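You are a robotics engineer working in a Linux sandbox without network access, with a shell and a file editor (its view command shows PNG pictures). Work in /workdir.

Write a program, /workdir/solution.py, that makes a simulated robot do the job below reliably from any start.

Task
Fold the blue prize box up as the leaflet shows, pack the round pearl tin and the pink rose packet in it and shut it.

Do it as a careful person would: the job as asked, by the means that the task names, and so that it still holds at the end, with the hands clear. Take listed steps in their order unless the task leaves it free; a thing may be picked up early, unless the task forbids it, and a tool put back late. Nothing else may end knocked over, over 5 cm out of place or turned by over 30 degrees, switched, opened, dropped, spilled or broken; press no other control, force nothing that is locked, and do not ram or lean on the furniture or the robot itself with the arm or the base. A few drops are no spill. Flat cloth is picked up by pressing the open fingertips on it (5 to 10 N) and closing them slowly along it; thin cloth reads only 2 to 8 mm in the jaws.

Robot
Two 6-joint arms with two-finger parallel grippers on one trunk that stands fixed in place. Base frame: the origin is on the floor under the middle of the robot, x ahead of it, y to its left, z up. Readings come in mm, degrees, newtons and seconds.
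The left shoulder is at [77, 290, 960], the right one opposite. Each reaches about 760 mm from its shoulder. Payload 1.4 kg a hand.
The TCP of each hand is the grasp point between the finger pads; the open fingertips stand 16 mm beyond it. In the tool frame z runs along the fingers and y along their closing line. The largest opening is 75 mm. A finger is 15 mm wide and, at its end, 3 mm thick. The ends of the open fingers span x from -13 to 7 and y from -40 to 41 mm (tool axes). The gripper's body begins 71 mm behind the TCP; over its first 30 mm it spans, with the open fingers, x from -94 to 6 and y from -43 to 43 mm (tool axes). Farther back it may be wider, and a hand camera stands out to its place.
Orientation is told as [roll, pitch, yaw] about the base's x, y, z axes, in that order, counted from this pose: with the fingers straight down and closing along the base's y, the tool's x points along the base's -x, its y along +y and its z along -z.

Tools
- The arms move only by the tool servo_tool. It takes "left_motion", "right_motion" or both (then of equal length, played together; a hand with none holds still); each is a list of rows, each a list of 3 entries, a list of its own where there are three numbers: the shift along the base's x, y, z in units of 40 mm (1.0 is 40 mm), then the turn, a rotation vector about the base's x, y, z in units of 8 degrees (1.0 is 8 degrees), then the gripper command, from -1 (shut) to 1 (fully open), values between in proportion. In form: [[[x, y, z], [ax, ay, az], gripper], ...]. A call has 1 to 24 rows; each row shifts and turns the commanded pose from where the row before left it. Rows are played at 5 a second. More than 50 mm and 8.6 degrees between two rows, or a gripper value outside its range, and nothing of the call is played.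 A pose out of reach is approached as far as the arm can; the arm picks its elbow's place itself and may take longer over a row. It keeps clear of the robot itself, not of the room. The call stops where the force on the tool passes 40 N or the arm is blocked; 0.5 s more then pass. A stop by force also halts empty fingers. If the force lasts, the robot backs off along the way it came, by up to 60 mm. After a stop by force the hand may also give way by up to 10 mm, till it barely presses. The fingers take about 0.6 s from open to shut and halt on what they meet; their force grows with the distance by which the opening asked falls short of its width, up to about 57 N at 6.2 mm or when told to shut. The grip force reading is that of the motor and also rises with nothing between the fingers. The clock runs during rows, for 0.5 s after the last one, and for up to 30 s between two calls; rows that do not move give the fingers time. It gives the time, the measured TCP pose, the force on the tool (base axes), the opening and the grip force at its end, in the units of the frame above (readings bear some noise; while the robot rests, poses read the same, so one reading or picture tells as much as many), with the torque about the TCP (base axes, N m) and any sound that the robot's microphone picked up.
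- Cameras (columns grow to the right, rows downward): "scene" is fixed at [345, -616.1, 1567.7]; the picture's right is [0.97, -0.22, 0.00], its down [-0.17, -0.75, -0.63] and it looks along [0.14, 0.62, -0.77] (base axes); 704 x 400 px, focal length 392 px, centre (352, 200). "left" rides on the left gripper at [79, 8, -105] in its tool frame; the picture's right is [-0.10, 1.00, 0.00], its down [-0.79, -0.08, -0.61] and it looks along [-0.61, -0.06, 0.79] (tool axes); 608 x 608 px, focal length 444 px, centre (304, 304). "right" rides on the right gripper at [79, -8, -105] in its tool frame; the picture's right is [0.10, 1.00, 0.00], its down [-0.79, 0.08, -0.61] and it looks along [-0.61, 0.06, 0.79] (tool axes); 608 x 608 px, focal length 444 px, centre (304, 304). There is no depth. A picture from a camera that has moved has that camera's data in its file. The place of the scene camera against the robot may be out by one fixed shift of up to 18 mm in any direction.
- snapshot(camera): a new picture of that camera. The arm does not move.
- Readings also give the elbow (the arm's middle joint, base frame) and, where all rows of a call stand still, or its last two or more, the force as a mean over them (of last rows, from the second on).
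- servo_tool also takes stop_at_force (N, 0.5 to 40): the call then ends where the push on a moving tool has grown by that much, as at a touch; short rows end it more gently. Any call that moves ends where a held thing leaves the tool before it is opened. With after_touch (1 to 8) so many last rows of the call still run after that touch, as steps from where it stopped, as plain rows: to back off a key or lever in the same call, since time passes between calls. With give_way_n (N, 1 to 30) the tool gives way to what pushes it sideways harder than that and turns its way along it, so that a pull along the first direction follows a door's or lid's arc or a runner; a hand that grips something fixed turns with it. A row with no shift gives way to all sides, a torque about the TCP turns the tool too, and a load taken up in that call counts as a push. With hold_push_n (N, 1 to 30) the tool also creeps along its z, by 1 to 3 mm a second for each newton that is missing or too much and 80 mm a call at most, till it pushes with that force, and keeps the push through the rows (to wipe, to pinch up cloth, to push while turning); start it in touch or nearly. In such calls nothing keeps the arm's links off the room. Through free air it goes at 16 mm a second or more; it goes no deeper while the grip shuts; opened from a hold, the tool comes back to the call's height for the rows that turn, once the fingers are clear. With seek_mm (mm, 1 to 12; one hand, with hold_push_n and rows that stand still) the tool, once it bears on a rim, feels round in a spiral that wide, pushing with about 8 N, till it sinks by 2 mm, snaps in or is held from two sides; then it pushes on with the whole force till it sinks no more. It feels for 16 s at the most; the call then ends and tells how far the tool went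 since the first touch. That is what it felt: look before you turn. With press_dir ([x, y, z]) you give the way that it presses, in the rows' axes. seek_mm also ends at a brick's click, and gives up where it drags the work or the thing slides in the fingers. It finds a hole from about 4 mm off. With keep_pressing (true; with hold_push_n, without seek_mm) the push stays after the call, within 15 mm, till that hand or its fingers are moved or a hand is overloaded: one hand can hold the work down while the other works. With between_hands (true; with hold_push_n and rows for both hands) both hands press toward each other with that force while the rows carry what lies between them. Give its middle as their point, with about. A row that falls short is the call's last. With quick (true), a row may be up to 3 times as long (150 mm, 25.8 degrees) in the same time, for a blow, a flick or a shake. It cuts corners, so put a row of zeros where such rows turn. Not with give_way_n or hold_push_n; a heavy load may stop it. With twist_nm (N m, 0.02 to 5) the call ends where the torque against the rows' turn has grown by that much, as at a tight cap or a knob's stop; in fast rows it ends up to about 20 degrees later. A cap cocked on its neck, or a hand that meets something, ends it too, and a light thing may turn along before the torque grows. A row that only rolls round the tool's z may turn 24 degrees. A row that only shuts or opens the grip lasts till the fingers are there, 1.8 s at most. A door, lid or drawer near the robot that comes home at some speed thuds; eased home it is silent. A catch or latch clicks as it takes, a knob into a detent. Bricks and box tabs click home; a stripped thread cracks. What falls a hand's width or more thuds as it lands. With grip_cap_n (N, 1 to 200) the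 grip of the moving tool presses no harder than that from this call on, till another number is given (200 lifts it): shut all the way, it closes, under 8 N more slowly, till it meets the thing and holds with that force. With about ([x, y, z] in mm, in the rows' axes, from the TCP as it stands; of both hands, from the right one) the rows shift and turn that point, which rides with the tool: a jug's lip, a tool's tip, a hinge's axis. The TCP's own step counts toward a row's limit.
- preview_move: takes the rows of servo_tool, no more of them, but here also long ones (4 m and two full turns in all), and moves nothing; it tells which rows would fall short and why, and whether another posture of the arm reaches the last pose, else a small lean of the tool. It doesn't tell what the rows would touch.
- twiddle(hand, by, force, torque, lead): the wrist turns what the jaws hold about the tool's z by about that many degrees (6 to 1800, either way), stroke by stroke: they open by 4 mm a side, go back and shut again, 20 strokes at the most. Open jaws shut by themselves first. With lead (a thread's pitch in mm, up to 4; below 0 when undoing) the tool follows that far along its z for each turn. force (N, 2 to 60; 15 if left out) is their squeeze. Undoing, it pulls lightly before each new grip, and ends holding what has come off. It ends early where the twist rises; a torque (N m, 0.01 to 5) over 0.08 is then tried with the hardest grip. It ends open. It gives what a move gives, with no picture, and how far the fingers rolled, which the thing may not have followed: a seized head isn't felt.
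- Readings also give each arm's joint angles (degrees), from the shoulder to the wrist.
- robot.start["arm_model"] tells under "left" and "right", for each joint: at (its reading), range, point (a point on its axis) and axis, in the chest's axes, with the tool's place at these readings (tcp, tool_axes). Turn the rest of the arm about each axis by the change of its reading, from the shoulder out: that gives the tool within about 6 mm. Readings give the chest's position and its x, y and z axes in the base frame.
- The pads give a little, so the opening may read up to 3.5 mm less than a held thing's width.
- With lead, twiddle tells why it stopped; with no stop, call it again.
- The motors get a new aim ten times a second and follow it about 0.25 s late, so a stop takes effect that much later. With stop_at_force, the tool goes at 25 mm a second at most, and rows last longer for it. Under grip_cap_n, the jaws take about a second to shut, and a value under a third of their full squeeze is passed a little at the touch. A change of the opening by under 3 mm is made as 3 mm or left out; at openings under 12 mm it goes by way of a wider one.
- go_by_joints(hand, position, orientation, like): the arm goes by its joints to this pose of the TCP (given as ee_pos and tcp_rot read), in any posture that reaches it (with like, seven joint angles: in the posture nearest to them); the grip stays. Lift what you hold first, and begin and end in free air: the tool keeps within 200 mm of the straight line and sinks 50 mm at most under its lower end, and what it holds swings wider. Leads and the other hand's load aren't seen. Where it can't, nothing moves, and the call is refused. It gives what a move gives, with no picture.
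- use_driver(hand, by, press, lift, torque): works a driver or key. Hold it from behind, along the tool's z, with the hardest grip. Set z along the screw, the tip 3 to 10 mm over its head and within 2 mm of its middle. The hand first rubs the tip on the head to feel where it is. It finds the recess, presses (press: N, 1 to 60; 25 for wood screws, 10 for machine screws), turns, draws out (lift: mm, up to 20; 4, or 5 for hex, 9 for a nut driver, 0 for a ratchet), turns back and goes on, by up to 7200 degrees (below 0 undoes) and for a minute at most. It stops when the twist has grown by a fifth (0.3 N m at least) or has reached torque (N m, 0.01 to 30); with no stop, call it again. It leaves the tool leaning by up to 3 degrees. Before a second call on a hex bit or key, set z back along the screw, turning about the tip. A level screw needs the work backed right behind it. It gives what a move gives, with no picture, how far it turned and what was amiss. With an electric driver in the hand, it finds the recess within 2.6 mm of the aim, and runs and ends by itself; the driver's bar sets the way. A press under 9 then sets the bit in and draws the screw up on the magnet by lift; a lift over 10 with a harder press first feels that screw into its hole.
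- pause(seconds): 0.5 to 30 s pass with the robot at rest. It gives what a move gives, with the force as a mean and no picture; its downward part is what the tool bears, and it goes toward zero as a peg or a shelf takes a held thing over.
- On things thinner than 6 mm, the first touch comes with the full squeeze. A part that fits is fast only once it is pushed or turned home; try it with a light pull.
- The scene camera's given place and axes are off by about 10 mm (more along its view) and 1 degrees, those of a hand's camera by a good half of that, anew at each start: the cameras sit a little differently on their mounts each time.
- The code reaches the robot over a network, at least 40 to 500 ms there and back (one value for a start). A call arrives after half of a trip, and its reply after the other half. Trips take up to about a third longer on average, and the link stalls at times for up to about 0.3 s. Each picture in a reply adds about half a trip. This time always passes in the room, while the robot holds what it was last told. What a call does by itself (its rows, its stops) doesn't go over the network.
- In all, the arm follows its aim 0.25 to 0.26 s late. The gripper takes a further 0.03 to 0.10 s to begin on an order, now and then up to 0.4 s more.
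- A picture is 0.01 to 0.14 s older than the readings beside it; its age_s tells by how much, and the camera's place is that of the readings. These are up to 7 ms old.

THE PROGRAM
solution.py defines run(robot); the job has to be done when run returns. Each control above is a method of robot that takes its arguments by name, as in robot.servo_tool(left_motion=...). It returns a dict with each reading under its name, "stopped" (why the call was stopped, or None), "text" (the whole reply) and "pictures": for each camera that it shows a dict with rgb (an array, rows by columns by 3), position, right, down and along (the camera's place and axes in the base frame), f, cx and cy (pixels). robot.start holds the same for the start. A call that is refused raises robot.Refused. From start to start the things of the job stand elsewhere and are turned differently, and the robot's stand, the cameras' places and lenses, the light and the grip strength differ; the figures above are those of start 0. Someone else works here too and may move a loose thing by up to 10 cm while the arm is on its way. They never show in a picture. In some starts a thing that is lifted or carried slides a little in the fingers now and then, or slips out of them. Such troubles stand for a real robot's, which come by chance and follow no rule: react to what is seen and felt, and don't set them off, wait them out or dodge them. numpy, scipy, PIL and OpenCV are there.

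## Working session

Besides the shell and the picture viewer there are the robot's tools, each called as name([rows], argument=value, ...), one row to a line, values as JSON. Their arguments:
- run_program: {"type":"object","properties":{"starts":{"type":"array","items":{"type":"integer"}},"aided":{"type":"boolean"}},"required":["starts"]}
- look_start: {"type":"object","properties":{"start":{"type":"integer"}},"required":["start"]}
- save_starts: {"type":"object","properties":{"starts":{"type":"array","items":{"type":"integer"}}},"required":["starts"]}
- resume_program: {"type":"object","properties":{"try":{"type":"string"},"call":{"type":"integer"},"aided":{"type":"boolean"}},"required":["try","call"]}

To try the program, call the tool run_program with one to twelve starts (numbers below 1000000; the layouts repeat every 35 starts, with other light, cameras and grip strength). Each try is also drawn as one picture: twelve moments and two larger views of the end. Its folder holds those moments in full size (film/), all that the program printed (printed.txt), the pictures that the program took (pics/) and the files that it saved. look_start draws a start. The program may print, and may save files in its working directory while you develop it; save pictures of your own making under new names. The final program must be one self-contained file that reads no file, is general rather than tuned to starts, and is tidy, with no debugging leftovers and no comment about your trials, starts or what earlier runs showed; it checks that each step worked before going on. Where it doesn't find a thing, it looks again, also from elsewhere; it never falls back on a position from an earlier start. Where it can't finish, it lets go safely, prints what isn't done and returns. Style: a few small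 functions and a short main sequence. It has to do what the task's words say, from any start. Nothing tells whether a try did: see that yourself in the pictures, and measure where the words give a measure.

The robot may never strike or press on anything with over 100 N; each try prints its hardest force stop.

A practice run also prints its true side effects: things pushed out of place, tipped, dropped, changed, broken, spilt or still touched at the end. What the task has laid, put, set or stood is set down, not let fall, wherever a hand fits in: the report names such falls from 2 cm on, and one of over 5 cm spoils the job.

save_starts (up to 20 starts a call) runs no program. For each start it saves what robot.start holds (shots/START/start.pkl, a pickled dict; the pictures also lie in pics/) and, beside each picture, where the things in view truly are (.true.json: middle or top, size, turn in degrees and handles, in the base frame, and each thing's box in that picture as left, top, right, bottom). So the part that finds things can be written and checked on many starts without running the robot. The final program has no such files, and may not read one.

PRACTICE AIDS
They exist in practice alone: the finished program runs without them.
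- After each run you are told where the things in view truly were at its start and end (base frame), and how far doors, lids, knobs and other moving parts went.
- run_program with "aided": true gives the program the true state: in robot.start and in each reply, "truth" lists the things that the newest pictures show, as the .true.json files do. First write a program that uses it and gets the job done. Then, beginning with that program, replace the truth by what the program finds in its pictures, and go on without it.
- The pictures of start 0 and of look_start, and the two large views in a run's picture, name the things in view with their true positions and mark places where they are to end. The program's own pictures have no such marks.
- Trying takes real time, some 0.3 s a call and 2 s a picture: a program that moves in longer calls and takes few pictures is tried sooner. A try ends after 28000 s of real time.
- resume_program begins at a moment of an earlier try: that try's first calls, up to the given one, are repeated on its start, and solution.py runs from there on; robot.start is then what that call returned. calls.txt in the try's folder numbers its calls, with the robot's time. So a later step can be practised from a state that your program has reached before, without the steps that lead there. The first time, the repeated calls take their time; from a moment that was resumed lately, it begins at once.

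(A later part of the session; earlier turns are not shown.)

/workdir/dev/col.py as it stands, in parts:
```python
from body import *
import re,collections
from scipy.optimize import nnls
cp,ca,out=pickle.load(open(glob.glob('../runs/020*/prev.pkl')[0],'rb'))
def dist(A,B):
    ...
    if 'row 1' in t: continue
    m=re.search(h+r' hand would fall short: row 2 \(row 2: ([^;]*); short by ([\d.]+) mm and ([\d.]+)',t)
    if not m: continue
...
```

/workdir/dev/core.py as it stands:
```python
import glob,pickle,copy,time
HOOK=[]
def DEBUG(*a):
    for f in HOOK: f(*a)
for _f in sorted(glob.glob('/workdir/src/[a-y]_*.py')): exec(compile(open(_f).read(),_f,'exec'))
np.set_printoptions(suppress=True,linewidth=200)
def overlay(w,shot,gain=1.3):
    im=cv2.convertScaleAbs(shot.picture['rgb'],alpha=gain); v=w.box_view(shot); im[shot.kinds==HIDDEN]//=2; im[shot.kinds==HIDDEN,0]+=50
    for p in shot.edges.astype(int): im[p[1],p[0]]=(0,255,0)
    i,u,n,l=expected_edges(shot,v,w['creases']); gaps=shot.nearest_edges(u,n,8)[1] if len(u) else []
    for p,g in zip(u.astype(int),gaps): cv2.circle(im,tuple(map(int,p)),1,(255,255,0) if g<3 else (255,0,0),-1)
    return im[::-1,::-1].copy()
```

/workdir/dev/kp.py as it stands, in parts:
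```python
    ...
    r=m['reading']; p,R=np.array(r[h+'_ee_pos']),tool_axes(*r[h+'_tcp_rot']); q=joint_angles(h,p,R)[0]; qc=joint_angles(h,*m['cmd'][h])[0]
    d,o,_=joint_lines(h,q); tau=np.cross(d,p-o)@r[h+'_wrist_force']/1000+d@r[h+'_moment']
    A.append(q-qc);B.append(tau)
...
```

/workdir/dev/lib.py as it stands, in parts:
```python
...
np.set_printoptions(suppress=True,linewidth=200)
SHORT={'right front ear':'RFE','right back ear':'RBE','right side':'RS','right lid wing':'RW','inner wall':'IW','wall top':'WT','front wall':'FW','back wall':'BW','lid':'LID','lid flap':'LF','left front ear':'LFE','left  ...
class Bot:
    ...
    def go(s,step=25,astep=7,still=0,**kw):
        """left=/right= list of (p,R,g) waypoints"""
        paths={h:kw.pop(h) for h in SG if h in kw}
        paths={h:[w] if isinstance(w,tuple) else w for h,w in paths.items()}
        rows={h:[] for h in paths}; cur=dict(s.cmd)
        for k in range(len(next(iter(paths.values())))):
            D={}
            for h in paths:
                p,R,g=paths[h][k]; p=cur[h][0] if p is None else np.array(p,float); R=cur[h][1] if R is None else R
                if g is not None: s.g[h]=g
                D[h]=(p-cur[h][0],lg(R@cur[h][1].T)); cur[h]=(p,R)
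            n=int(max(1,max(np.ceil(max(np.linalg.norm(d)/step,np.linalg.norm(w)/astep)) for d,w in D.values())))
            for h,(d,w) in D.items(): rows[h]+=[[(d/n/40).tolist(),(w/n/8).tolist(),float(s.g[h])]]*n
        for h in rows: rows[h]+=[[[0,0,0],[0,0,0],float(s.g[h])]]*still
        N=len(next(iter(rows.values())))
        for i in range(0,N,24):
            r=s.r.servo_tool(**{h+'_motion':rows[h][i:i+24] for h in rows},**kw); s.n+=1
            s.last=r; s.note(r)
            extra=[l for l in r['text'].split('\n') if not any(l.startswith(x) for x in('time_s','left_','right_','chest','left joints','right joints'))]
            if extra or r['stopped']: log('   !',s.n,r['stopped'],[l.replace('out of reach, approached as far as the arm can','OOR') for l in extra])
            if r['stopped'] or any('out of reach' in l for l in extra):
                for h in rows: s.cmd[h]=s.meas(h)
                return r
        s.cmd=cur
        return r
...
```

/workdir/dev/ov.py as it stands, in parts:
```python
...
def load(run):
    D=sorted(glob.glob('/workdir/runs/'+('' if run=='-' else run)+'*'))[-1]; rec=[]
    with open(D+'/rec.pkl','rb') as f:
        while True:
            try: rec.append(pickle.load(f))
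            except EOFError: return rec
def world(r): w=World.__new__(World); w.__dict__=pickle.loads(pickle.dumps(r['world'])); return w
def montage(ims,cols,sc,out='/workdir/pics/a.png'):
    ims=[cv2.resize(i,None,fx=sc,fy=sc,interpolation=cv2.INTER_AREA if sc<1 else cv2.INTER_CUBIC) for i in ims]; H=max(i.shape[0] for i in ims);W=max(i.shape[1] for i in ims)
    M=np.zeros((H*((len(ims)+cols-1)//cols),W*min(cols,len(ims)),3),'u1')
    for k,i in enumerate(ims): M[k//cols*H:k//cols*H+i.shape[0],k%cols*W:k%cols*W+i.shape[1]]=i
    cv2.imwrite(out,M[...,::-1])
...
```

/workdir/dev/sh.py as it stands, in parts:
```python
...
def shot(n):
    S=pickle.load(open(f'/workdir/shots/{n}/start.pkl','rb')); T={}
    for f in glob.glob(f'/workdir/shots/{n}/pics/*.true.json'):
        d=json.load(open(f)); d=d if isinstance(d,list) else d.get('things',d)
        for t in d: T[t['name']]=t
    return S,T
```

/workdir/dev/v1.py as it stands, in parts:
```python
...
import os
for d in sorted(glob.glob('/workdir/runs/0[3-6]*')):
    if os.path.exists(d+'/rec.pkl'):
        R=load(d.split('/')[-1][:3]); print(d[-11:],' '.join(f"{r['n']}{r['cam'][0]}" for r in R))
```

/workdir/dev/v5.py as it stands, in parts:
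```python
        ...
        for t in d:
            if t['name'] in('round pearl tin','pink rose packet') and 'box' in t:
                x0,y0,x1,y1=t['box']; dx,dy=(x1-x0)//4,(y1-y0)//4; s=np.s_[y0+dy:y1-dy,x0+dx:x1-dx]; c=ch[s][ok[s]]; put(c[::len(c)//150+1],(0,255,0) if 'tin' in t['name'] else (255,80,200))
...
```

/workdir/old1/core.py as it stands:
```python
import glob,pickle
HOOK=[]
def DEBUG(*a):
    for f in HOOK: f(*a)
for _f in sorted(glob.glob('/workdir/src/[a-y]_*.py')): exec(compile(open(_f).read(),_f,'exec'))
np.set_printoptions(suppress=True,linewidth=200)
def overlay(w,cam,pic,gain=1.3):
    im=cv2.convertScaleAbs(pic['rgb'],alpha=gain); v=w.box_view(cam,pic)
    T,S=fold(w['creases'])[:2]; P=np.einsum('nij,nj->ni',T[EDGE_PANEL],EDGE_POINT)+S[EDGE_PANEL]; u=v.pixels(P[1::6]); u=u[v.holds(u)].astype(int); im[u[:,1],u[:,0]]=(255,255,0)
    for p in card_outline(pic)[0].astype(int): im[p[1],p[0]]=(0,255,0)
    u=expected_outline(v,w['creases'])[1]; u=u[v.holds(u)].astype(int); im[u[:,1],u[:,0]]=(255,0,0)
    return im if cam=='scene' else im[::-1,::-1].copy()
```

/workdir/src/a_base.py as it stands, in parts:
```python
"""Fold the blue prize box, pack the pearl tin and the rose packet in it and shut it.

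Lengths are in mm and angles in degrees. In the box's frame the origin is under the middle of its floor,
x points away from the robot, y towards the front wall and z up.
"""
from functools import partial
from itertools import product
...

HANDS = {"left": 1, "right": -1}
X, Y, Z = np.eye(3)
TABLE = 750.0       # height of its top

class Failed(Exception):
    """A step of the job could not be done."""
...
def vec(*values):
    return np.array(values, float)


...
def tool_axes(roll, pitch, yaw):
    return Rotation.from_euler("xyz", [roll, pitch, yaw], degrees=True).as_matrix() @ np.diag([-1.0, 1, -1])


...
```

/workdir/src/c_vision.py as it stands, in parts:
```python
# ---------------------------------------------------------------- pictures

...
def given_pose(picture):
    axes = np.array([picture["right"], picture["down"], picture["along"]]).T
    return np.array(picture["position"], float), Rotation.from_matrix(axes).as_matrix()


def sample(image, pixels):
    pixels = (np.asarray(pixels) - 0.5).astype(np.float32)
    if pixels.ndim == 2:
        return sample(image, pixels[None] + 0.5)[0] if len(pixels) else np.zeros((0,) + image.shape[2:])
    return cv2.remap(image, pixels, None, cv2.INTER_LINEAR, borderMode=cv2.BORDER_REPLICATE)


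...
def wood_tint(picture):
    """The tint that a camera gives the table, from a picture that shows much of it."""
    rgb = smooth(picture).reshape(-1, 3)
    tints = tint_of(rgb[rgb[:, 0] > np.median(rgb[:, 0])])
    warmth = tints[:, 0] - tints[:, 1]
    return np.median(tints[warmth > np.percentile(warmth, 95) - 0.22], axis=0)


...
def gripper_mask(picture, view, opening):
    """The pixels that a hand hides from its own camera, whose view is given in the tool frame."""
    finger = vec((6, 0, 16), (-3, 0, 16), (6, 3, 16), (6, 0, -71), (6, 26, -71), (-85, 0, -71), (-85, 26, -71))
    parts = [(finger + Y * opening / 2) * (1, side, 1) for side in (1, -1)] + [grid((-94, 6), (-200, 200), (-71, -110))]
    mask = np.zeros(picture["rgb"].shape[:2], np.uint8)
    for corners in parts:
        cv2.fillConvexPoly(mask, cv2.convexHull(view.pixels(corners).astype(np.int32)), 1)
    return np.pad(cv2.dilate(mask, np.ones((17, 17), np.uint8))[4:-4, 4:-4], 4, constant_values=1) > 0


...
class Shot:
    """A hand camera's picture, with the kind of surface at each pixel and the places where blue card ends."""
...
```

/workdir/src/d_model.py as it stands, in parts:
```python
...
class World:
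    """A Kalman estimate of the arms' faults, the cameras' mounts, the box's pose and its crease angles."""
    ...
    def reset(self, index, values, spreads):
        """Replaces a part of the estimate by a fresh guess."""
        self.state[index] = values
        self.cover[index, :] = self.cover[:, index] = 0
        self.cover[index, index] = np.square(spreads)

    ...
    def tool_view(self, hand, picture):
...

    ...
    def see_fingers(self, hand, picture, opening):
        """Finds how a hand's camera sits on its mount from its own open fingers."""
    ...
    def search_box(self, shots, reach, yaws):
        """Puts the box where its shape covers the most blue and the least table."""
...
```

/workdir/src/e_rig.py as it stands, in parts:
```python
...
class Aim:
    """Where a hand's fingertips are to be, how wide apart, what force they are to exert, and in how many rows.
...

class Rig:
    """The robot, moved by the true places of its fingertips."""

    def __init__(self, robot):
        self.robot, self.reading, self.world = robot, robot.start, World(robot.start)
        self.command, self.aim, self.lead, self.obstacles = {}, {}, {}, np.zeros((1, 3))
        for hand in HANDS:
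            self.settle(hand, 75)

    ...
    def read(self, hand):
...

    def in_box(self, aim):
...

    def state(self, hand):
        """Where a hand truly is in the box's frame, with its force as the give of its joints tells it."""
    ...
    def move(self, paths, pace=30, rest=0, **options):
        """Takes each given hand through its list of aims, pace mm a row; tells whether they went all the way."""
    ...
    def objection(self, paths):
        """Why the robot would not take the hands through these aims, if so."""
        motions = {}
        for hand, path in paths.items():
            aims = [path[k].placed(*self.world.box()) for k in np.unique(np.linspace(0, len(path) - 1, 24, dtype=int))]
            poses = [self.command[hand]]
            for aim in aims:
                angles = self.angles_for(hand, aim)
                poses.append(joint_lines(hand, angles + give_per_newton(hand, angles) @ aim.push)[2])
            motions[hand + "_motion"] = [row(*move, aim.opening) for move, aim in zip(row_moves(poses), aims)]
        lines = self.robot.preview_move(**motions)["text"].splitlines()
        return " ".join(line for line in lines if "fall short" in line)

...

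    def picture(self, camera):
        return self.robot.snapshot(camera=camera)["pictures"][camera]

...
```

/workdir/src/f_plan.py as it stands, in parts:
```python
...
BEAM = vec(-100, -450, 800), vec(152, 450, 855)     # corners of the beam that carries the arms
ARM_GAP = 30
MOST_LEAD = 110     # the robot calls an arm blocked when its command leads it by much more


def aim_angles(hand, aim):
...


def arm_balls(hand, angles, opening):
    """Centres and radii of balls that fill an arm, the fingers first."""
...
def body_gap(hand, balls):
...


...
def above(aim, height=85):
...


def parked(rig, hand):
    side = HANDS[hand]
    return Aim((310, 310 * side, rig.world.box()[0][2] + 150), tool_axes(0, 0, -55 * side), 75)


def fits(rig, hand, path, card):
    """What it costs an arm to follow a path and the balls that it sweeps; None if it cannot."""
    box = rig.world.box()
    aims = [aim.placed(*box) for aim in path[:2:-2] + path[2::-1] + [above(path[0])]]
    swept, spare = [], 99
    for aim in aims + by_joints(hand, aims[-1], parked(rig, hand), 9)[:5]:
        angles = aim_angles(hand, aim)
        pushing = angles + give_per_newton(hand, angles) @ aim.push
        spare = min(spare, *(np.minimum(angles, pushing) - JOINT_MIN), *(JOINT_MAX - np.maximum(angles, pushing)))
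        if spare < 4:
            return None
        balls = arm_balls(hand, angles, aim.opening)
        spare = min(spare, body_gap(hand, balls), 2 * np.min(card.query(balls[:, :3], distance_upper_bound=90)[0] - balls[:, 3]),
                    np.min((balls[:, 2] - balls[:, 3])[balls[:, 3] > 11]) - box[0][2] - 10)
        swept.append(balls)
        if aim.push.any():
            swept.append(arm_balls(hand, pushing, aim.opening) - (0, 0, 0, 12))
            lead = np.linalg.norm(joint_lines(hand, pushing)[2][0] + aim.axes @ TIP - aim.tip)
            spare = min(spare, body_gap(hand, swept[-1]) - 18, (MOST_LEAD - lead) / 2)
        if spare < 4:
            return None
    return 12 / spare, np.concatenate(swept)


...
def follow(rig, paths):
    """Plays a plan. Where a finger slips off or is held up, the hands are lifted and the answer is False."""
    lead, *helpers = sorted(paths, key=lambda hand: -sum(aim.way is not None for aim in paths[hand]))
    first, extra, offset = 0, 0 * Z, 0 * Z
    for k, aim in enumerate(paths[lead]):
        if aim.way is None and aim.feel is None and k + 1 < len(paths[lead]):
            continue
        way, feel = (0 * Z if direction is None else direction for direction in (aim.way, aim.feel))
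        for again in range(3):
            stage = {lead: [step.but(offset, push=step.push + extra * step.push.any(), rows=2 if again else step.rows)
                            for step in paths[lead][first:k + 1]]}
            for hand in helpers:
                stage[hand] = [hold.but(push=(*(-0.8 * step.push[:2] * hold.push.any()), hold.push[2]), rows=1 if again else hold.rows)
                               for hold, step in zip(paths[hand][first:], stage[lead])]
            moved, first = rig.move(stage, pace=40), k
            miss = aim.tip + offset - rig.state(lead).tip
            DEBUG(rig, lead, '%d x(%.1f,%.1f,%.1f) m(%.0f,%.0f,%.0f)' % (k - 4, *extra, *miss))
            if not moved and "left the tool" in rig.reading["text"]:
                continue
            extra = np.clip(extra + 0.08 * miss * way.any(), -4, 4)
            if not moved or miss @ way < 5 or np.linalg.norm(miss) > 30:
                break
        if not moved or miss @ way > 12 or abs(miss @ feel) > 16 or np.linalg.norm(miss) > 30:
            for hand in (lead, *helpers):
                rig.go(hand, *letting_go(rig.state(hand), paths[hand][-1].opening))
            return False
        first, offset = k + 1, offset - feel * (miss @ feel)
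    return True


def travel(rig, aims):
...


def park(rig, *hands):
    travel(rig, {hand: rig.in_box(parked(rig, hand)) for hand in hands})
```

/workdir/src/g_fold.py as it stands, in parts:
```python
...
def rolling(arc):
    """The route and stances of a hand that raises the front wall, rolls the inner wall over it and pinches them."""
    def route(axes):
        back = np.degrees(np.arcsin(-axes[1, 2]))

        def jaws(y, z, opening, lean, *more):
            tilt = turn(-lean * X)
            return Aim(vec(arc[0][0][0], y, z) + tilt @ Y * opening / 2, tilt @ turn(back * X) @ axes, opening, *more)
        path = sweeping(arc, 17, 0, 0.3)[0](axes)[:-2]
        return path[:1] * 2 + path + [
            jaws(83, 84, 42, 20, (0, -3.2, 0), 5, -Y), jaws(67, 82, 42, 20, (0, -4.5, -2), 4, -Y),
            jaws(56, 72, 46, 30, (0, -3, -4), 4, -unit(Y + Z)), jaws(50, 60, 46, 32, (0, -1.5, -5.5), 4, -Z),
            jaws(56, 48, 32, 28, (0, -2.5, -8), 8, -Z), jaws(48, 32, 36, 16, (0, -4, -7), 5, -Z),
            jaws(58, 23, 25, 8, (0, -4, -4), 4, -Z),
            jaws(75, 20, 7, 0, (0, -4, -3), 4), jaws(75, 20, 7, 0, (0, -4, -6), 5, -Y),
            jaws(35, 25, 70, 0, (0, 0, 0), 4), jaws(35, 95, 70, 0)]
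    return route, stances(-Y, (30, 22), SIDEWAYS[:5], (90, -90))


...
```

View /workdir/pics/a.png

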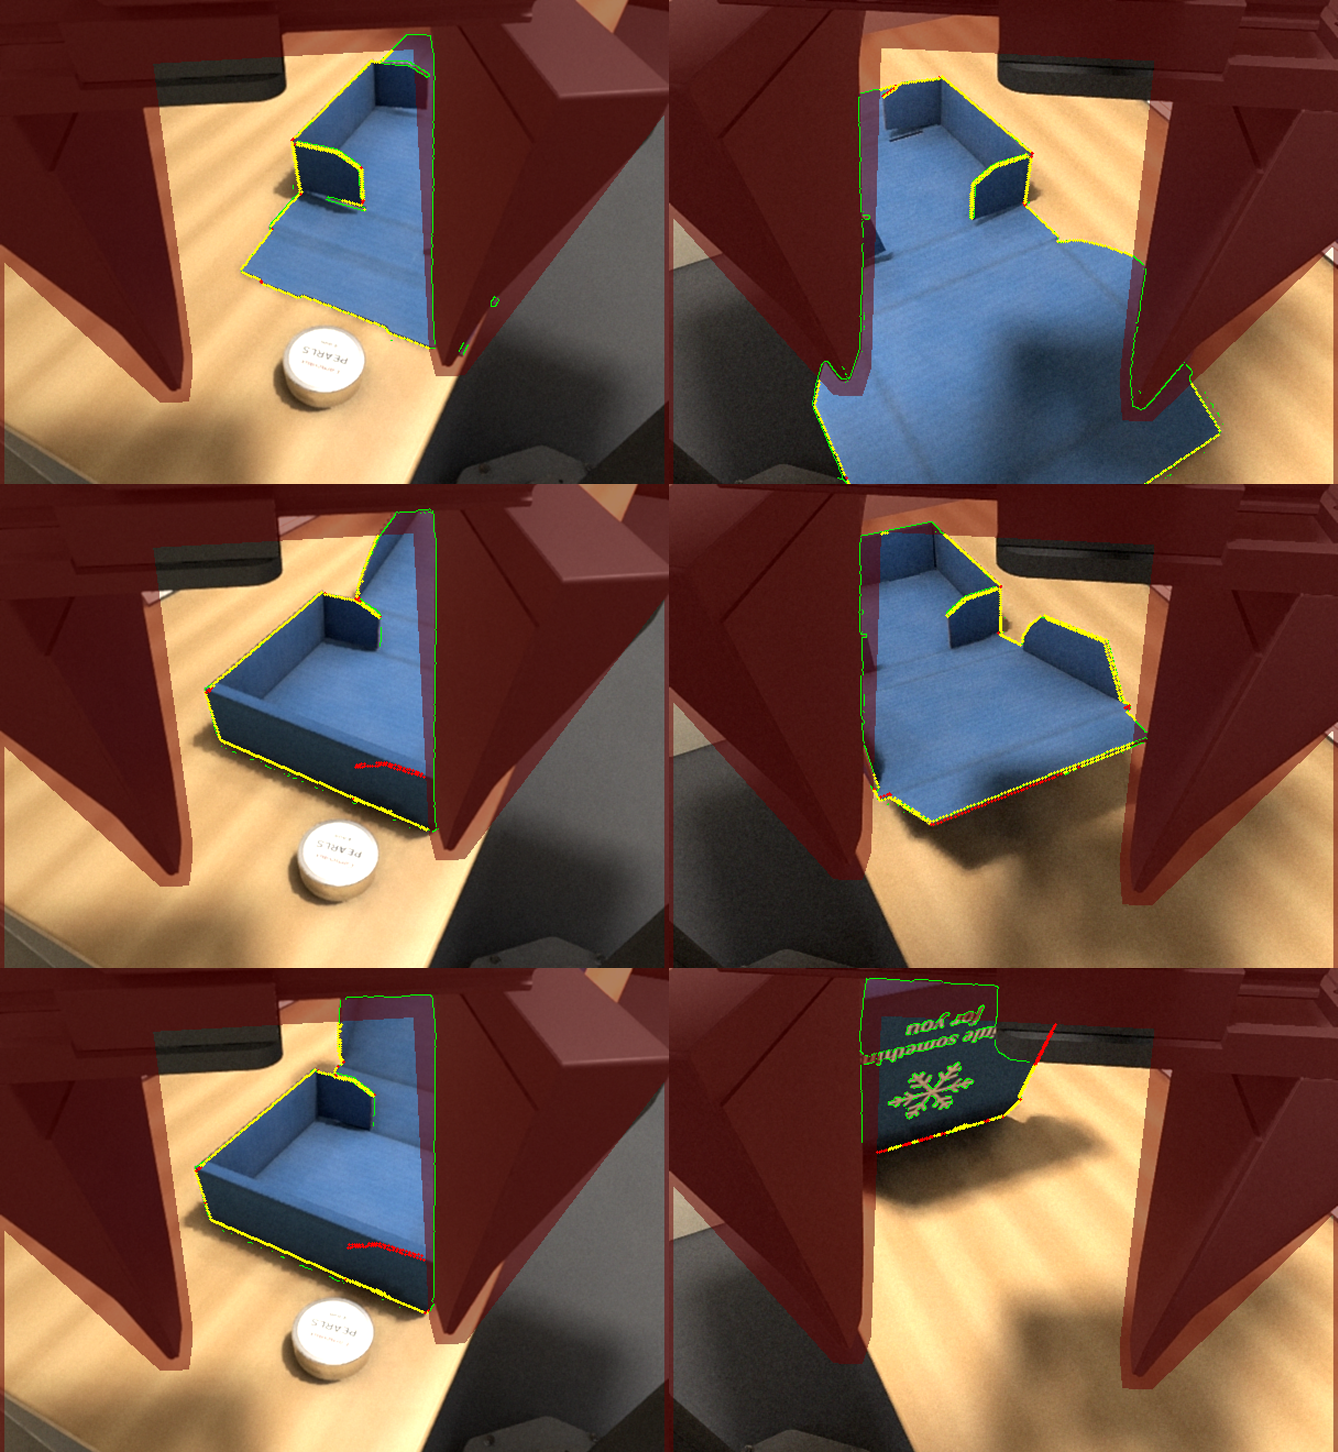

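```bash
cd /workdir; python3 - <<'E'
def sub(f,a,b):
    s=open(f).read(); assert a in s,(f,a); open(f,'w').write(s.replace(a,b))
sub('src/c_vision.py','(-71, -110)','(-57, -110)')
sub('src/a_base.py','from functools','import re\nfrom copy import deepcopy\nfrom functools')
sub('src/a_base.py','HANDS = {"left": 1, "right": -1}\n','HANDS = {"left": 1, "right": -1}\nOTHER = {"left": "right", "right": "left"}\n')
sub('src/e_rig.py','class Rig:','''def swap_sides(text):
    return re.sub("left|right", lambda word: OTHER[word[0]], text)


class Mirrored:
    """The robot as seen in a mirror, so that a box whose lid lies to the left is folded like any other."""
    FLIP = vec(1, -1, 1)

    def __init__(self, robot):
        self.robot, self.start = robot, self.flipped("", robot.start)

    def flipped(self, name, value):
        if isinstance(value, dict):
            return {swap_sides(key): value["rgb"].shape[1] - part if key == "cx" else self.flipped(key, part)
                    for key, part in value.items()} | ({"right": -self.FLIP * value["right"]} if "rgb" in value else {})
        if name.endswith(("_ee_pos", "_tcp_rot")) or name in ("position", "down", "along"):
            return self.FLIP * value * (-1 if name.endswith("_rot") else 1)
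        if name.endswith("_motion"):
            return [[(self.FLIP * shift).tolist(), (-self.FLIP * spin).tolist(), grip] for shift, spin, grip in value]
        return value[:, ::-1] if name == "rgb" else swap_sides(value) if isinstance(value, str) else value

    def __getattr__(self, tool):
        return lambda **arguments: self.flipped("", getattr(self.robot, tool)(**self.flipped("", arguments)))


class Rig:''')
sub('src/e_rig.py','World(robot.start)','World()')
sub('src/e_rig.py','''self.command, self.aim, self.lead, self.obstacles = {}, {}, {}, np.zeros((1, 3))''','''self.command, self.aim, self.lead, self.wood, self.obstacles = {}, {}, {}, {}, np.zeros((1, 3))''')
s=open('src/e_rig.py').read(); s=s[:s.index('    def picture(')]+'''    def shot(self, hand, calibrate=False):
        picture, opening = self.robot.snapshot(camera=hand)["pictures"][hand], self.reading[hand + "_opening"]
        if hand not in self.world.mounts:
            self.world.mounts[hand], self.wood[hand] = camera_mount(self.robot.start, hand), wood_tint(picture)
        if calibrate:
            self.world.see_fingers(hand, picture, 75)
        return Shot(hand, picture, self.wood[hand], gripper_mask(picture, self.world.tool_view(hand, picture), opening))


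'''; open('src/e_rig.py','w').write(s)
sub('src/c_vision.py','def sample(','''def camera_mount(start, hand):
    """The pose of a hand's camera in the tool frame, as the robot gives it."""
    (position, axes), tool = given_pose(start["pictures"][hand]), tool_axes(*start[hand + "_tcp_rot"])
    return tool.T @ (position - start[hand + "_ee_pos"]), tool.T @ axes


def sample(''')
s=open('src/f_plan.py').read(); a=s.index('def parked'); b=s.index('def fits')
s=s[:a]+'''def lookout(hand, x, y, height, roll, pitch, yaw):
    """A pose for the left hand in the base frame, or its mirror image for the right."""
    side = HANDS[hand]
    return Aim((x, y * side, TABLE + height), tool_axes(roll * side, pitch, yaw * side), 75)


'''+s[b:]
s=s.replace('parked(rig, hand)','lookout(hand, *PARKED)').replace('ARM_GAP = 30\n','ARM_GAP = 30\nPARKED = 350, 300, 210, 0, -20, -72\n')
s=s[:s.index('def park(')]+'''def park(rig, pose=PARKED, hands=HANDS):
    travel(rig, {hand: rig.in_box(lookout(hand, *pose)) for hand in hands})


'''
open('src/f_plan.py','w').write(s)
open('src/h_look.py','w').write('''# ---------------------------------------------------------------- looking

HIGH_LOOKOUTS = (350, 230, 280, 0, -5, -5), (390, 270, 290, 0, -32, -5), PARKED
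LOW_LOOKOUTS = (400, 140, 150, -10, 5, -40), (400, 110, 110, -25, 0, 10), (340, 140, 90, 0, -10, -80)


def shots_from(rig, lookouts, calibrate=False):
    shots = []
    for pose in lookouts:
        park(rig, pose)
        shots += [rig.shot(hand, calibrate) for hand in HANDS]
    return shots


def survey(rig):
    """Finds the flat box, and from it how the arms and cameras are out of true. Gives the shots taken."""
    rig.move({hand: [above(rig.state(hand), 270)] for hand in HANDS})
    for _ in range(2):
        shots = shots_from(rig, HIGH_LOOKOUTS, calibrate=True)
        rig.world.reset(BOX_POSE, (420, 0, 0), 0)
        rig.world.search_box(shots, 272, np.arange(-90, 270, 10))
        if rig.world["box"][5] < 90:
            return shots + shots_from(rig, LOW_LOOKOUTS, calibrate=True)
        rig.robot, rig.world = Mirrored(rig.robot), World()
    raise Failed("the flat box is not to be seen")


''')
E
cat > dev/lab.py <<'E'
from core import *
LOG=open('log.txt','w')
def log(*a): print(*[np.round(x,1) if isinstance(x,(np.ndarray,float)) else x for x in a],file=LOG,flush=True)
TN={'front':'front wall','rim':'wall top','inner':'inner wall','back':'back wall','lid':'lid','flap':'lid flap'}
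SH={n:''.join(w[0] for w in n.split()).upper() if ' ' in n else n for n in NAMES}
RIG=[]
_init=Rig.__init__
def _i(s,robot): RIG[:]=[s]; _init(s,robot)
Rig.__init__=_i
def slim(r): return {k:v for k,v in r.items() if k not in('pictures','truth')}
class Spy:
    """wraps the robot: counts calls, keeps truth and pictures"""
    def __init__(s,robot): s.r=robot; s.start=robot.start; s.Refused=robot.Refused; s.n=0; s.T={}; s.note(robot.start); Spy.me=s; s.t0=time.time()
    def note(s,r):
        for t in r.get('truth',[]): s.T[t['name']]=t
        s.seen={t['name'] for t in r.get('truth',[])}
    def __getattr__(s,name):
        def call(**k):
            r=getattr(s.r,name)(**k); s.n+=1; s.note(r); g=RIG[0]
            if name=='snapshot':
                with open('rec.pkl','ab') as f: pickle.dump(dict(cam=k['camera'],n=s.n,pic=r['pictures'][k['camera']],truth=dict(s.T),seen=s.seen,mirrored=isinstance(g.robot,Mirrored),rig={k:v for k,v in g.__dict__.items() if k not in('robot','reading')},reading=slim(g.reading)),f)
            elif name=='preview_move':
                if 'fall short' in r['text']: log('   ?',r['text'].replace(' hand would fall short','').replace('the arm would meet ','').split('; short')[0][:90])
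            else:
                for h in HANDS:
                    F=np.linalg.norm(r[h+'_wrist_force'])
                    if F>30: log('   F',s.n,h,np.round(r[h+'_wrist_force']))
                extra=[l.replace('out of reach, approached as far as the arm can','OOR') for l in r['text'].split('\n') if not any(l.startswith(x) for x in('stops so far','time_s','left_','right_','chest','left joints','right joints'))]
                if extra: log('   !',s.n,extra)
            return r
        return call
def true_angles(T,seen=None):
    mir=abs(T['blue prize box']['yaw'])<90; out={}
    for n in NAMES[1:]:
        t=TN.get(n) or n.replace('far','right' if mir else 'left').replace('near ','left ' if mir else 'right ').replace('wing','lid wing')
        t='blue prize box '+t
        if t in (seen if seen is not None else T): out[n]=T[t]['now']
    return out
def true_box(T):
    b=T['blue prize box']; mir=abs(b['yaw'])<90
    return vec(b['centre'][0],-b['centre'][1],-b['yaw']) if mir else vec(b['centre'][0],b['centre'][1],b['yaw']%360-180)
def true_item(T,k):
    m=-1 if abs(T['blue prize box']['yaw'])<90 else 1; t=T.get({'tin':'round pearl tin','packet':'pink rose packet'}[k])
    return vec(t['centre'][0],m*t['centre'][1],m*t['yaw']) if t else vec(0,0,0)*np.nan
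LAST={}
def show(rig,hand=None,tag=''):
    spy=Spy.me; a=[spy.n,tag]
    for h in ([hand] if isinstance(hand,str) else hand or []):
        st=rig.state(h); a+=[h[0]+'(%.0f,%.0f,%.0f)'%tuple(st.tip)]+(['o',st.opening] if abs(st.opening-rig.aim[h].opening)>2 else [])
    if 'blue prize box' in spy.T:
        b=spy.T['blue prize box']; now={SH[k]:v for k,v in true_angles(spy.T).items()}; now.update(zip(('x','y','yaw'),true_box(spy.T)),tilt=b['tilt'])
        for k,v in now.items():
            if abs(v-(LAST.get(k,0) if hand else 0))>1.6: a.append(f'{k}={v:.0f}'); LAST[k]=v
    log(*a)
def rpy(R):
    z=-R[:,2]; return f"lean({np.degrees(np.arcsin(z[0])):.0f},{np.degrees(np.arcsin(z[1])):.0f}) yaw {np.degrees(np.arctan2(-R[1,0],-R[0,0])):.0f}"
def told(paths): log('plan',*[h[0]+' '+rpy(p[5].axes) for h,p in paths.items()]); return paths
HOOK.append(show)
def rundir(run): return sorted(glob.glob('/workdir/runs/'+('' if run=='-' else run)+'*'))[-1]
def records(run):
    with open(rundir(run)+'/rec.pkl','rb') as f:
        while True:
            try: r=pickle.load(f)
            except EOFError: return
            if r.get('mirrored'): r['cam']=OTHER[r['cam']]; r['pic']=Mirrored.__new__(Mirrored).flipped('',r['pic'])
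            yield r
def resume(robot,run,n):
    """rebuilds the rig from the picture record of call n"""
    r=next(r for r in records(run) if r['n']==n); spy=Spy(robot); rig=Rig.__new__(Rig); rig.__dict__.update(r['rig']); RIG[:]=[rig]
    spy.T={**r['truth'],**spy.T}; rig.robot=Mirrored(spy) if r['mirrored'] else spy; rig.reading=r['reading']; spy.n=n
    return rig
E
cat > solution.py <<'E'
import sys; sys.path.insert(0,'/workdir/dev')
from lab import *
def run(robot):
    log(time.ctime()); g=Rig(Spy(robot)); survey(g); log(g.world['box'][BOX_POSE]-true_box(Spy.me.T),time.ctime())
E
cd dev; python3 -c "
from core import *
for p in HIGH_LOOKOUTS+LOW_LOOKOUTS:
    a=lookout('left',*p); q=aim_angles('left',a); b=arm_balls('left',q,75); print(q.round(),round(body_gap('left',b)),round(2*np.min(b[:,1]-b[:,3])),round(np.max(b[:,1]+b[:,3])))
"
```

```text
[13. 13. 74. 88. 91.  8.] 110 326 316
[ 5. -7. 97. 58. 90.  0.] 98 414 335
[ -4.   1. 103.  70.  71. -75.] 150 468 438
[ 23.  43.  61.  83.  82. -17.] 224 101 255
[ 16.  27. 100.  42.  68.  28.] 174 148 296
[ 31.  17. 113.  43.  83. -48.] 134 118 284
```

```bash
cd /workdir; sed -i 's/(350, 230, 280, 0, -5, -5)/(330, 230, 260, 0, -9, -5)/; s/(400, 140, 150, -10, 5, -40)/(400, 150, 150, -10, 0, -40)/' src/h_look.py
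```

```text
(no output)
```

run_program(starts=[5,7,11,22], aided=true)

```text
start 5: the program crashed; ended at 31 s after 19 calls; force stops 0; side effects: none; picture: runs/061_start5/film.png
truly, at the start (base frame, mm): blue prize box middle [317.0, -15.0, 751.0], turned 176.0 degrees; round pearl tin middle [344.0, 264.0, 760.0], turned -54.0 degrees; blue prize box inside top [317.0, -17.0, 753.0], turned 176.0 degrees; blue prize box wall top middle [327.0, 117.0, 751.0], turned to -0.0 degrees (shut 90.0, open 0.0); blue prize box front wall middle [325.0, 90.0, 751.0], turned to -0.0 degrees (shut 90.0, open 0.0); blue prize box inner wall middle [329.0, 144.0, 751.0], turned to 0.0 degrees (shut 90.0, open 0.0); blue prize box right front ear middle [210.0, 100.0, 751.0], turned to -0.0 degrees (shut 90.0, open 0.0); blue prize box back wall middle [309.0, -121.0, 751.0], turned to -0.0 degrees (shut 90.0, open 0.0); blue prize box lid middle [302.0, -221.0, 751.0], turned to 0.0 degrees (shut 90.0, open 0.0); blue prize box left front ear middle [441.0, 83.0, 751.0], turned to -0.0 degrees (shut 90.0, open 0.0); blue prize box left back ear middle [424.0, -129.0, 751.0], turned to 0.0 degrees (shut 90.0, open 0.0); blue prize box right back ear middle [194.0, -112.0, 751.0], turned to 0.0 degrees (shut 90.0, open 0.0); blue prize box right side middle [202.0, -7.0, 751.0], turned to 0.0 degrees (shut 90.0, open 0.0); blue prize box left lid wing middle [406.0, -232.0, 751.0], turned to 0.0 degrees (shut 90.0, open 0.0); blue prize box right lid wing middle [196.0, -216.0, 751.0], turned to 0.0 degrees (shut 90.0, open 0.0); blue prize box left side middle [433.0, -24.0, 751.0], turned to 0.0 degrees (shut 90.0, open 0.0)
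truly, at the end (base frame, mm): blue prize box middle [317.0, -15.0, 751.0], turned 176.0 degrees; round pearl tin middle [344.0, 264.0, 760.0], turned -54.0 degrees; blue prize box inside top [317.0, -17.0, 753.0], turned 176.0 degrees; pink rose packet middle [536.0, -349.0, 760.0], turned -42.0 degrees; blue prize box lid flap middle [294.0, -317.0, 751.0], turned to 0.0 degrees (shut 90.0, open 0.0); blue prize box lid middle [302.0, -221.0, 751.0], turned to 0.0 degrees (shut 90.0, open 0.0); blue prize box left lid wing middle [406.0, -232.0, 751.0], turned to 0.0 degrees (shut 90.0, open 0.0); blue prize box inner wall middle [329.0, 144.0, 751.0], turned to 0.0 degrees (shut 90.0, open 0.0); blue prize box right lid wing middle [196.0, -216.0, 751.0], turned to 0.0 degrees (shut 90.0, open 0.0); blue prize box back wall middle [309.0, -121.0, 751.0], turned to -0.0 degrees (shut 90.0, open 0.0); blue prize box left back ear middle [424.0, -129.0, 751.0], turned to 0.0 degrees (shut 90.0, open 0.0); blue prize box wall top middle [327.0, 117.0, 751.0], turned to -0.0 degrees (shut 90.0, open 0.0); blue prize box front wall middle [325.0, 90.0, 751.0], turned to -0.0 degrees (shut 90.0, open 0.0); blue prize box right back ear middle [194.0, -112.0, 751.0], turned to 0.0 degrees (shut 90.0, open 0.0); blue prize box left front ear middle [441.0, 83.0, 751.0], turned to -0.0 degrees (shut 90.0, open 0.0); blue prize box right front ear middle [210.0, 100.0, 751.0], turned to -0.0 degrees (shut 90.0, open 0.0)
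truly, parts that move: blue prize box wall top turns from 90 (shut) to 0 (open) degrees: -0 at the start, -0 to -0 on the way, -0 at the end; blue prize box front wall turns from 90 (shut) to 0 (open) degrees: -0 at the start, -0 to -0 on the way, -0 at the end; blue prize box inner wall turns from 90 (shut) to 0 (open) degrees: 0 at the start, 0 to 0 on the way, 0 at the end; blue prize box right front ear turns from 90 (shut) to 0 (open) degrees: -0 at the start, -0 to -0 on the way, -0 at the end; blue prize box back wall turns from 90 (shut) to 0 (open) degrees: -0 at the start, -0 to -0 on the way, -0 at the end; blue prize box lid turns from 90 (shut) to 0 (open) degrees: 0 at the start, 0 to 0 on the way, 0 at the end; blue prize box left front ear turns from 90 (shut) to 0 (open) degrees: -0 at the start, -0 to -0 on the way, -0 at the end; blue prize box left back ear turns from 90 (shut) to 0 (open) degrees: 0 at the start, 0 to 0 on the way, 0 at the end
Traceback (most recent call last):
  File "solution.py", line 4, in run
    log(time.ctime()); g=Rig(Spy(robot)); survey(g); log(g.world['box'][BOX_POSE]-true_box(Spy.me.T),time.ctime())
                                          ~~~~~~^^^
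  File "/workdir/src/h_look.py", line 25, in survey
    raise Failed("the flat box is not to be seen")
core.Failed: the flat box is not to be seen

start 7: the program ran to its end; ended at 53 s after 28 calls; force stops 0; side effects: none; picture: runs/061_start7/film.png
truly, at the start (base frame, mm): blue prize box middle [472.0, -150.0, 752.0], turned -20.0 degrees; round pearl tin middle [508.0, 340.0, 760.0], turned -49.0 degrees; blue prize box inside top [472.0, -148.0, 753.0], turned -20.0 degrees; pink rose packet middle [642.0, -406.0, 760.0], turned 95.0 degrees; blue prize box inner wall middle [416.0, -300.0, 751.0], turned to 0.0 degrees (shut 90.0, open 0.0); blue prize box wall top middle [425.0, -275.0, 752.0], turned to 0.0 degrees (shut 90.0, open 0.0); blue prize box left front ear middle [326.0, -210.0, 752.0], turned to 0.0 degrees (shut 90.0, open 0.0); blue prize box front wall middle [435.0, -249.0, 752.0], turned to 0.0 degrees (shut 90.0, open 0.0); blue prize box left lid wing middle [446.0, 83.0, 751.0], turned to 0.0 degrees (shut 90.0, open 0.0); cotton craft rag middle [628.0, -672.0, 951.0], its own corners [[742.0, -562.0, 951.0], [524.0, -556.0, 951.0], [518.0, -776.0, 951.0], [735.0, -782.0, 951.0]], 100% lying open; blue prize box right front ear middle [543.0, -291.0, 752.0], turned to -0.0 degrees (shut 90.0, open 0.0)
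truly, at the end (base frame, mm): blue prize box middle [472.0, -150.0, 752.0], turned -20.0 degrees; blue prize box inside top [472.0, -148.0, 753.0], turned -20.0 degrees; pink rose packet middle [642.0, -406.0, 760.0], turned 95.0 degrees; blue prize box left side middle [363.0, -110.0, 752.0], turned to 0.0 degrees (shut 90.0, open 0.0); blue prize box left front ear middle [326.0, -210.0, 752.0], turned to 0.0 degrees (shut 90.0, open 0.0); blue prize box left lid wing middle [446.0, 83.0, 751.0], turned to 0.0 degrees (shut 90.0, open 0.0); blue prize box left back ear middle [400.0, -11.0, 752.0], turned to 0.0 degrees (shut 90.0, open 0.0); blue prize box front wall middle [435.0, -249.0, 752.0], turned to 0.0 degrees (shut 90.0, open 0.0); blue prize box wall top middle [425.0, -275.0, 752.0], turned to 0.0 degrees (shut 90.0, open 0.0); blue prize box inner wall middle [416.0, -300.0, 751.0], turned to 0.0 degrees (shut 90.0, open 0.0); blue prize box back wall middle [509.0, -51.0, 752.0], turned to -0.0 degrees (shut 90.0, open 0.0); blue prize box lid middle [544.0, 43.0, 751.0], turned to 0.0 degrees (shut 90.0, open 0.0); blue prize box lid flap middle [578.0, 133.0, 751.0], turned to 0.0 degrees (shut 90.0, open 0.0); blue prize box right side middle [580.0, -191.0, 752.0], turned to 0.0 degrees (shut 90.0, open 0.0); blue prize box right front ear middle [543.0, -291.0, 752.0], turned to -0.0 degrees (shut 90.0, open 0.0); blue prize box right back ear middle [617.0, -92.0, 752.0], turned to 0.0 degrees (shut 90.0, open 0.0)
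truly, parts that move: blue prize box inner wall turns from 90 (shut) to 0 (open) degrees: 0 at the start, 0 to 0 on the way, 0 at the end; blue prize box wall top turns from 90 (shut) to 0 (open) degrees: 0 at the start, 0 to 0 on the way, 0 at the end; blue prize box left front ear turns from 90 (shut) to 0 (open) degrees: 0 at the start, 0 to 0 on the way, 0 at the end; blue prize box front wall turns from 90 (shut) to 0 (open) degrees: 0 at the start, 0 to 0 on the way, 0 at the end; blue prize box left lid wing turns from 90 (shut) to 0 (open) degrees: 0 at the start, 0 to 0 on the way, 0 at the end; blue prize box right front ear turns from 90 (shut) to 0 (open) degrees: -0 at the start, -0 to -0 on the way, -0 at the end; blue prize box left side turns from 90 (shut) to 0 (open) degrees: 0 at the start, 0 to 0 on the way, 0 at the end; blue prize box left back ear turns from 90 (shut) to 0 (open) degrees: 0 at the start, 0 to 0 on the way, 0 at the end

start 11: the program ran to its end; ended at 31 s after 19 calls; force stops 0; side effects: none; picture: runs/061_start11/film.png
truly, at the start (base frame, mm): blue prize box middle [502.0, -171.0, 751.0], turned 174.0 degrees; round pearl tin middle [447.0, 175.0, 760.0], turned -38.0 degrees; blue prize box inside top [501.0, -172.0, 753.0], turned 174.0 degrees; pink rose packet middle [619.0, -505.0, 760.0], turned 9.0 degrees; blue prize box right front ear middle [399.0, -51.0, 751.0], turned to -0.0 degrees (shut 90.0, open 0.0); blue prize box right side middle [387.0, -158.0, 751.0], turned to 0.0 degrees (shut 90.0, open 0.0); blue prize box right lid wing middle [373.0, -367.0, 751.0], turned to 0.0 degrees (shut 90.0, open 0.0); blue prize box inner wall middle [520.0, -12.0, 751.0], turned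 to 0.0 degrees (shut 90.0, open 0.0); blue prize box wall top middle [517.0, -38.0, 751.0], turned to -0.0 degrees (shut 90.0, open 0.0); blue prize box front wall middle [513.0, -66.0, 751.0], turned to -0.0 degrees (shut 90.0, open 0.0); blue prize box lid flap middle [468.0, -471.0, 751.0], turned to 0.0 degrees (shut 90.0, open 0.0); blue prize box lid middle [478.0, -376.0, 751.0], turned to 0.0 degrees (shut 90.0, open 0.0); blue prize box right back ear middle [375.0, -262.0, 751.0], turned to 0.0 degrees (shut 90.0, open 0.0); blue prize box left front ear middle [628.0, -77.0, 751.0], turned to -0.0 degrees (shut 90.0, open 0.0); blue prize box back wall middle [490.0, -276.0, 751.0], turned to -0.0 degrees (shut 90.0, open 0.0)
truly, at the end (base frame, mm): blue prize box middle [502.0, -171.0, 751.0], turned 174.0 degrees; round pearl tin middle [447.0, 175.0, 760.0], turned -38.0 degrees; blue prize box inside top [501.0, -172.0, 753.0], turned 174.0 degrees; pink rose packet middle [619.0, -505.0, 760.0], turned 9.0 degrees; blue prize box right side middle [387.0, -158.0, 751.0], turned to 0.0 degrees (shut 90.0, open 0.0); blue prize box right front ear middle [399.0, -51.0, 751.0], turned to -0.0 degrees (shut 90.0, open 0.0); blue prize box right back ear middle [375.0, -262.0, 751.0], turned to 0.0 degrees (shut 90.0, open 0.0); blue prize box front wall middle [513.0, -66.0, 751.0], turned to -0.0 degrees (shut 90.0, open 0.0); blue prize box back wall middle [490.0, -276.0, 751.0], turned to -0.0 degrees (shut 90.0, open 0.0); blue prize box wall top middle [517.0, -38.0, 751.0], turned to -0.0 degrees (shut 90.0, open 0.0); blue prize box inner wall middle [520.0, -12.0, 751.0], turned to 0.0 degrees (shut 90.0, open 0.0); blue prize box right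 lid wing middle [373.0, -367.0, 751.0], turned to 0.0 degrees (shut 90.0, open 0.0); blue prize box lid middle [478.0, -376.0, 751.0], turned to 0.0 degrees (shut 90.0, open 0.0); blue prize box left side middle [617.0, -184.0, 751.0], turned to 0.0 degrees (shut 90.0, open 0.0); blue prize box left front ear middle [628.0, -77.0, 751.0], turned to -0.0 degrees (shut 90.0, open 0.0); blue prize box left back ear middle [605.0, -288.0, 751.0], turned to 0.0 degrees (shut 90.0, open 0.0)
truly, parts that move: blue prize box right front ear turns from 90 (shut) to 0 (open) degrees: -0 at the start, -0 to -0 on the way, -0 at the end; blue prize box right side turns from 90 (shut) to 0 (open) degrees: 0 at the start, 0 to 0 on the way, 0 at the end; blue prize box right lid wing turns from 90 (shut) to 0 (open) degrees: 0 at the start, 0 to 0 on the way, 0 at the end; blue prize box inner wall turns from 90 (shut) to 0 (open) degrees: 0 at the start, 0 to 0 on the way, 0 at the end; blue prize box wall top turns from 90 (shut) to 0 (open) degrees: -0 at the start, -0 to -0 on the way, -0 at the end; blue prize box front wall turns from 90 (shut) to 0 (open) degrees: -0 at the start, -0 to -0 on the way, -0 at the end; blue prize box lid flap turns from 90 (shut) to 0 (open) degrees: 0 at the start, 0 to 0 on the way, 0 at the end; blue prize box lid turns from 90 (shut) to 0 (open) degrees: 0 at the start, 0 to 0 on the way, 0 at the end

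start 22: the program ran to its end; ended at 33 s after 19 calls; force stops 0; side effects: none; picture: runs/061_start22/film.png
truly, at the start (base frame, mm): blue prize box middle [464.0, 49.0, 751.0], turned -172.0 degrees; round pearl tin middle [453.0, 352.0, 760.0], turned -33.0 degrees; blue prize box inside top [465.0, 47.0, 753.0], turned -172.0 degrees; pink rose packet middle [585.0, -325.0, 760.0], turned -4.0 degrees; blue prize box right front ear middle [335.0, 140.0, 751.0], turned to -0.0 degrees (shut 90.0, open 0.0); blue prize box right side middle [350.0, 33.0, 751.0], turned to 0.0 degrees (shut 90.0, open 0.0); blue prize box front wall middle [450.0, 154.0, 751.0], turned to -0.0 degrees (shut 90.0, open 0.0); blue prize box wall top middle [446.0, 181.0, 751.0], turned to -0.0 degrees (shut 90.0, open 0.0); blue prize box inner wall middle [442.0, 208.0, 751.0], turned to 0.0 degrees (shut 90.0, open 0.0); blue prize box right back ear middle [364.0, -71.0, 751.0], turned to 0.0 degrees (shut 90.0, open 0.0); blue prize box left front ear middle [564.0, 171.0, 751.0], turned to -0.0 degrees (shut 90.0, open 0.0); blue prize box back wall middle [479.0, -56.0, 751.0], turned to -0.0 degrees (shut 90.0, open 0.0); blue prize box left side middle [579.0, 65.0, 751.0], turned to 0.0 degrees (shut 90.0, open 0.0); cotton craft rag middle [578.0, -672.0, 951.0], its own corners [[692.0, -562.0, 951.0], [474.0, -556.0, 951.0], [468.0, -776.0, 951.0], [685.0, -782.0, 951.0]], 100% lying open; blue prize box right lid wing middle [388.0, -173.0, 751.0], turned to 0.0 degrees (shut 90.0, open 0.0); blue prize box left back ear middle [593.0, -39.0, 751.0], turned to 0.0 degrees (shut 90.0, open 0.0)
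truly, at the end (base frame, mm): blue prize box middle [464.0, 49.0, 751.0], turned -172.0 degrees; pink rose packet middle [585.0, -325.0, 760.0], turned -4.0 degrees; blue prize box right front ear middle [335.0, 140.0, 751.0], turned to -0.0 degrees (shut 90.0, open 0.0); blue prize box right lid wing middle [388.0, -173.0, 751.0], turned to 0.0 degrees (shut 90.0, open 0.0); blue prize box right back ear middle [364.0, -71.0, 751.0], turned to 0.0 degrees (shut 90.0, open 0.0); blue prize box wall top middle [446.0, 181.0, 751.0], turned to -0.0 degrees (shut 90.0, open 0.0); blue prize box front wall middle [450.0, 154.0, 751.0], turned to -0.0 degrees (shut 90.0, open 0.0); blue prize box inner wall middle [442.0, 208.0, 751.0], turned to 0.0 degrees (shut 90.0, open 0.0); blue prize box right side middle [350.0, 33.0, 751.0], turned to 0.0 degrees (shut 90.0, open 0.0); blue prize box lid middle [492.0, -155.0, 751.0], turned to 0.0 degrees (shut 90.0, open 0.0); blue prize box back wall middle [479.0, -56.0, 751.0], turned to -0.0 degrees (shut 90.0, open 0.0); blue prize box lid flap middle [506.0, -250.0, 751.0], turned to 0.0 degrees (shut 90.0, open 0.0); blue prize box left front ear middle [564.0, 171.0, 751.0], turned to -0.0 degrees (shut 90.0, open 0.0); blue prize box left lid wing middle [597.0, -144.0, 751.0], turned to 0.0 degrees (shut 90.0, open 0.0); blue prize box left side middle [579.0, 65.0, 751.0], turned to 0.0 degrees (shut 90.0, open 0.0); blue prize box left back ear middle [593.0, -39.0, 751.0], turned to 0.0 degrees (shut 90.0, open 0.0)
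truly, parts that move: blue prize box right front ear turns from 90 (shut) to 0 (open) degrees: -0 at the start, -0 to -0 on the way, -0 at the end; blue prize box right side turns from 90 (shut) to 0 (open) degrees: 0 at the start, 0 to 0 on the way, 0 at the end; blue prize box front wall turns from 90 (shut) to 0 (open) degrees: -0 at the start, -0 to -0 on the way, -0 at the end; blue prize box wall top turns from 90 (shut) to 0 (open) degrees: -0 at the start, -0 to -0 on the way, -0 at the end; blue prize box inner wall turns from 90 (shut) to 0 (open) degrees: 0 at the start, 0 to 0 on the way, 0 at the end; blue prize box right back ear turns from 90 (shut) to 0 (open) degrees: 0 at the start, 0 to 0 on the way, 0 at the end; blue prize box left front ear turns from 90 (shut) to 0 (open) degrees: -0 at the start, -0 to -0 on the way, -0 at the end; blue prize box back wall turns from 90 (shut) to 0 (open) degrees: -0 at the start, -0 to -0 on the way, -0 at the end
```

```bash
cd /workdir; tail runs/06[1-4]*/log.txt
```

```text
==> runs/061_start11/log.txt <==
Thu Dec 24 07:06:35 2026
   ! 1 ['left hand OOR: row 3 (row 3: joint 4 at its end (1 is at the shoulder); short by 20.0 mm and 0.0 degrees)', 'right hand OOR: row 3 (row 3: joint 4 at its end (1 is at the shoulder); short by 4.0 mm and 0.0 degrees)']
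[-6. 19.  2.] Thu Dec 24 07:07:11 2026

==> runs/061_start22/log.txt <==
Thu Dec 24 07:06:36 2026
   ! 1 ['left hand OOR: row 3 (row 3: joint 4 at its end (1 is at the shoulder); short by 6.0 mm and 0.0 degrees)']
[20.  7. -4.] Thu Dec 24 07:07:14 2026

==> runs/061_start5/log.txt <==
Thu Dec 24 07:06:39 2026
   ! 1 ['left hand OOR: row 3 (row 3: joint 4 at its end (1 is at the shoulder); short by 18.0 mm and 0.0 degrees)', 'right hand OOR: row 3 (row 3: joint 4 at its end (1 is at the shoulder); short by 10.0 mm and 0.0 degrees)']

==> runs/061_start7/log.txt <==
Thu Dec 24 07:06:37 2026
   ! 1 ['left hand OOR: row 3 (row 3: joint 4 at its end (1 is at the shoulder); short by 4.0 mm and 0.0 degrees)']
[-20.  14.   2.] Thu Dec 24 07:07:32 2026
```

```bash
cd /workdir; sed -i '/above(rig.state(hand), 270)/d' src/h_look.py; cat > dev/vis.py <<'E'
from lab import *
from ov import montage
import lab,sys
lab.LOG=sys.stdout
def raw_survey(run,count=12):
    R=list(records(run)); m=R[-1]['mirrored']; w=World(); w.mounts=R[-1]['rig']['world'].mounts; T=R[min(len(R)-1,count-1+6*m)]['truth']; R=[r for r in R if r['mirrored']==m][:count]; wood={}; S=[]
    for r in R:
        h,p=r['cam'],r['pic']; wood.setdefault(h,wood_tint(p)); ok=w.see_fingers(h,p,75); S.append(Shot(h,p,wood[h],gripper_mask(p,w.tool_view(h,p),75))); S[-1].ok=ok
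    return w,S,T
COL=np.uint8([(200,150,60),(30,60,255),(255,0,200),(230,230,230),(0,0,0)])
def kinds(s): return (COL[s.kinds]//2+s.picture['rgb']//2)[::-1,::-1]
E
cd dev; python3 -c "
from vis import *
w,S,T=raw_survey('061_start5'); print([s.ok for s in S],w['left camera'],w['right camera'])
montage([s.picture['rgb'][::-1,::-1] for s in S]+[kinds(s) for s in S],6,.42)"
```

```text
[True, True, True, True, True, True] [-11.65309232  -6.95951881   4.2739204   -0.48709001  -0.31132211   1.39835322] [-4.4568901   5.56697185  3.33582732  0.33395406 -0.07958563 -0.9546023 ]
```

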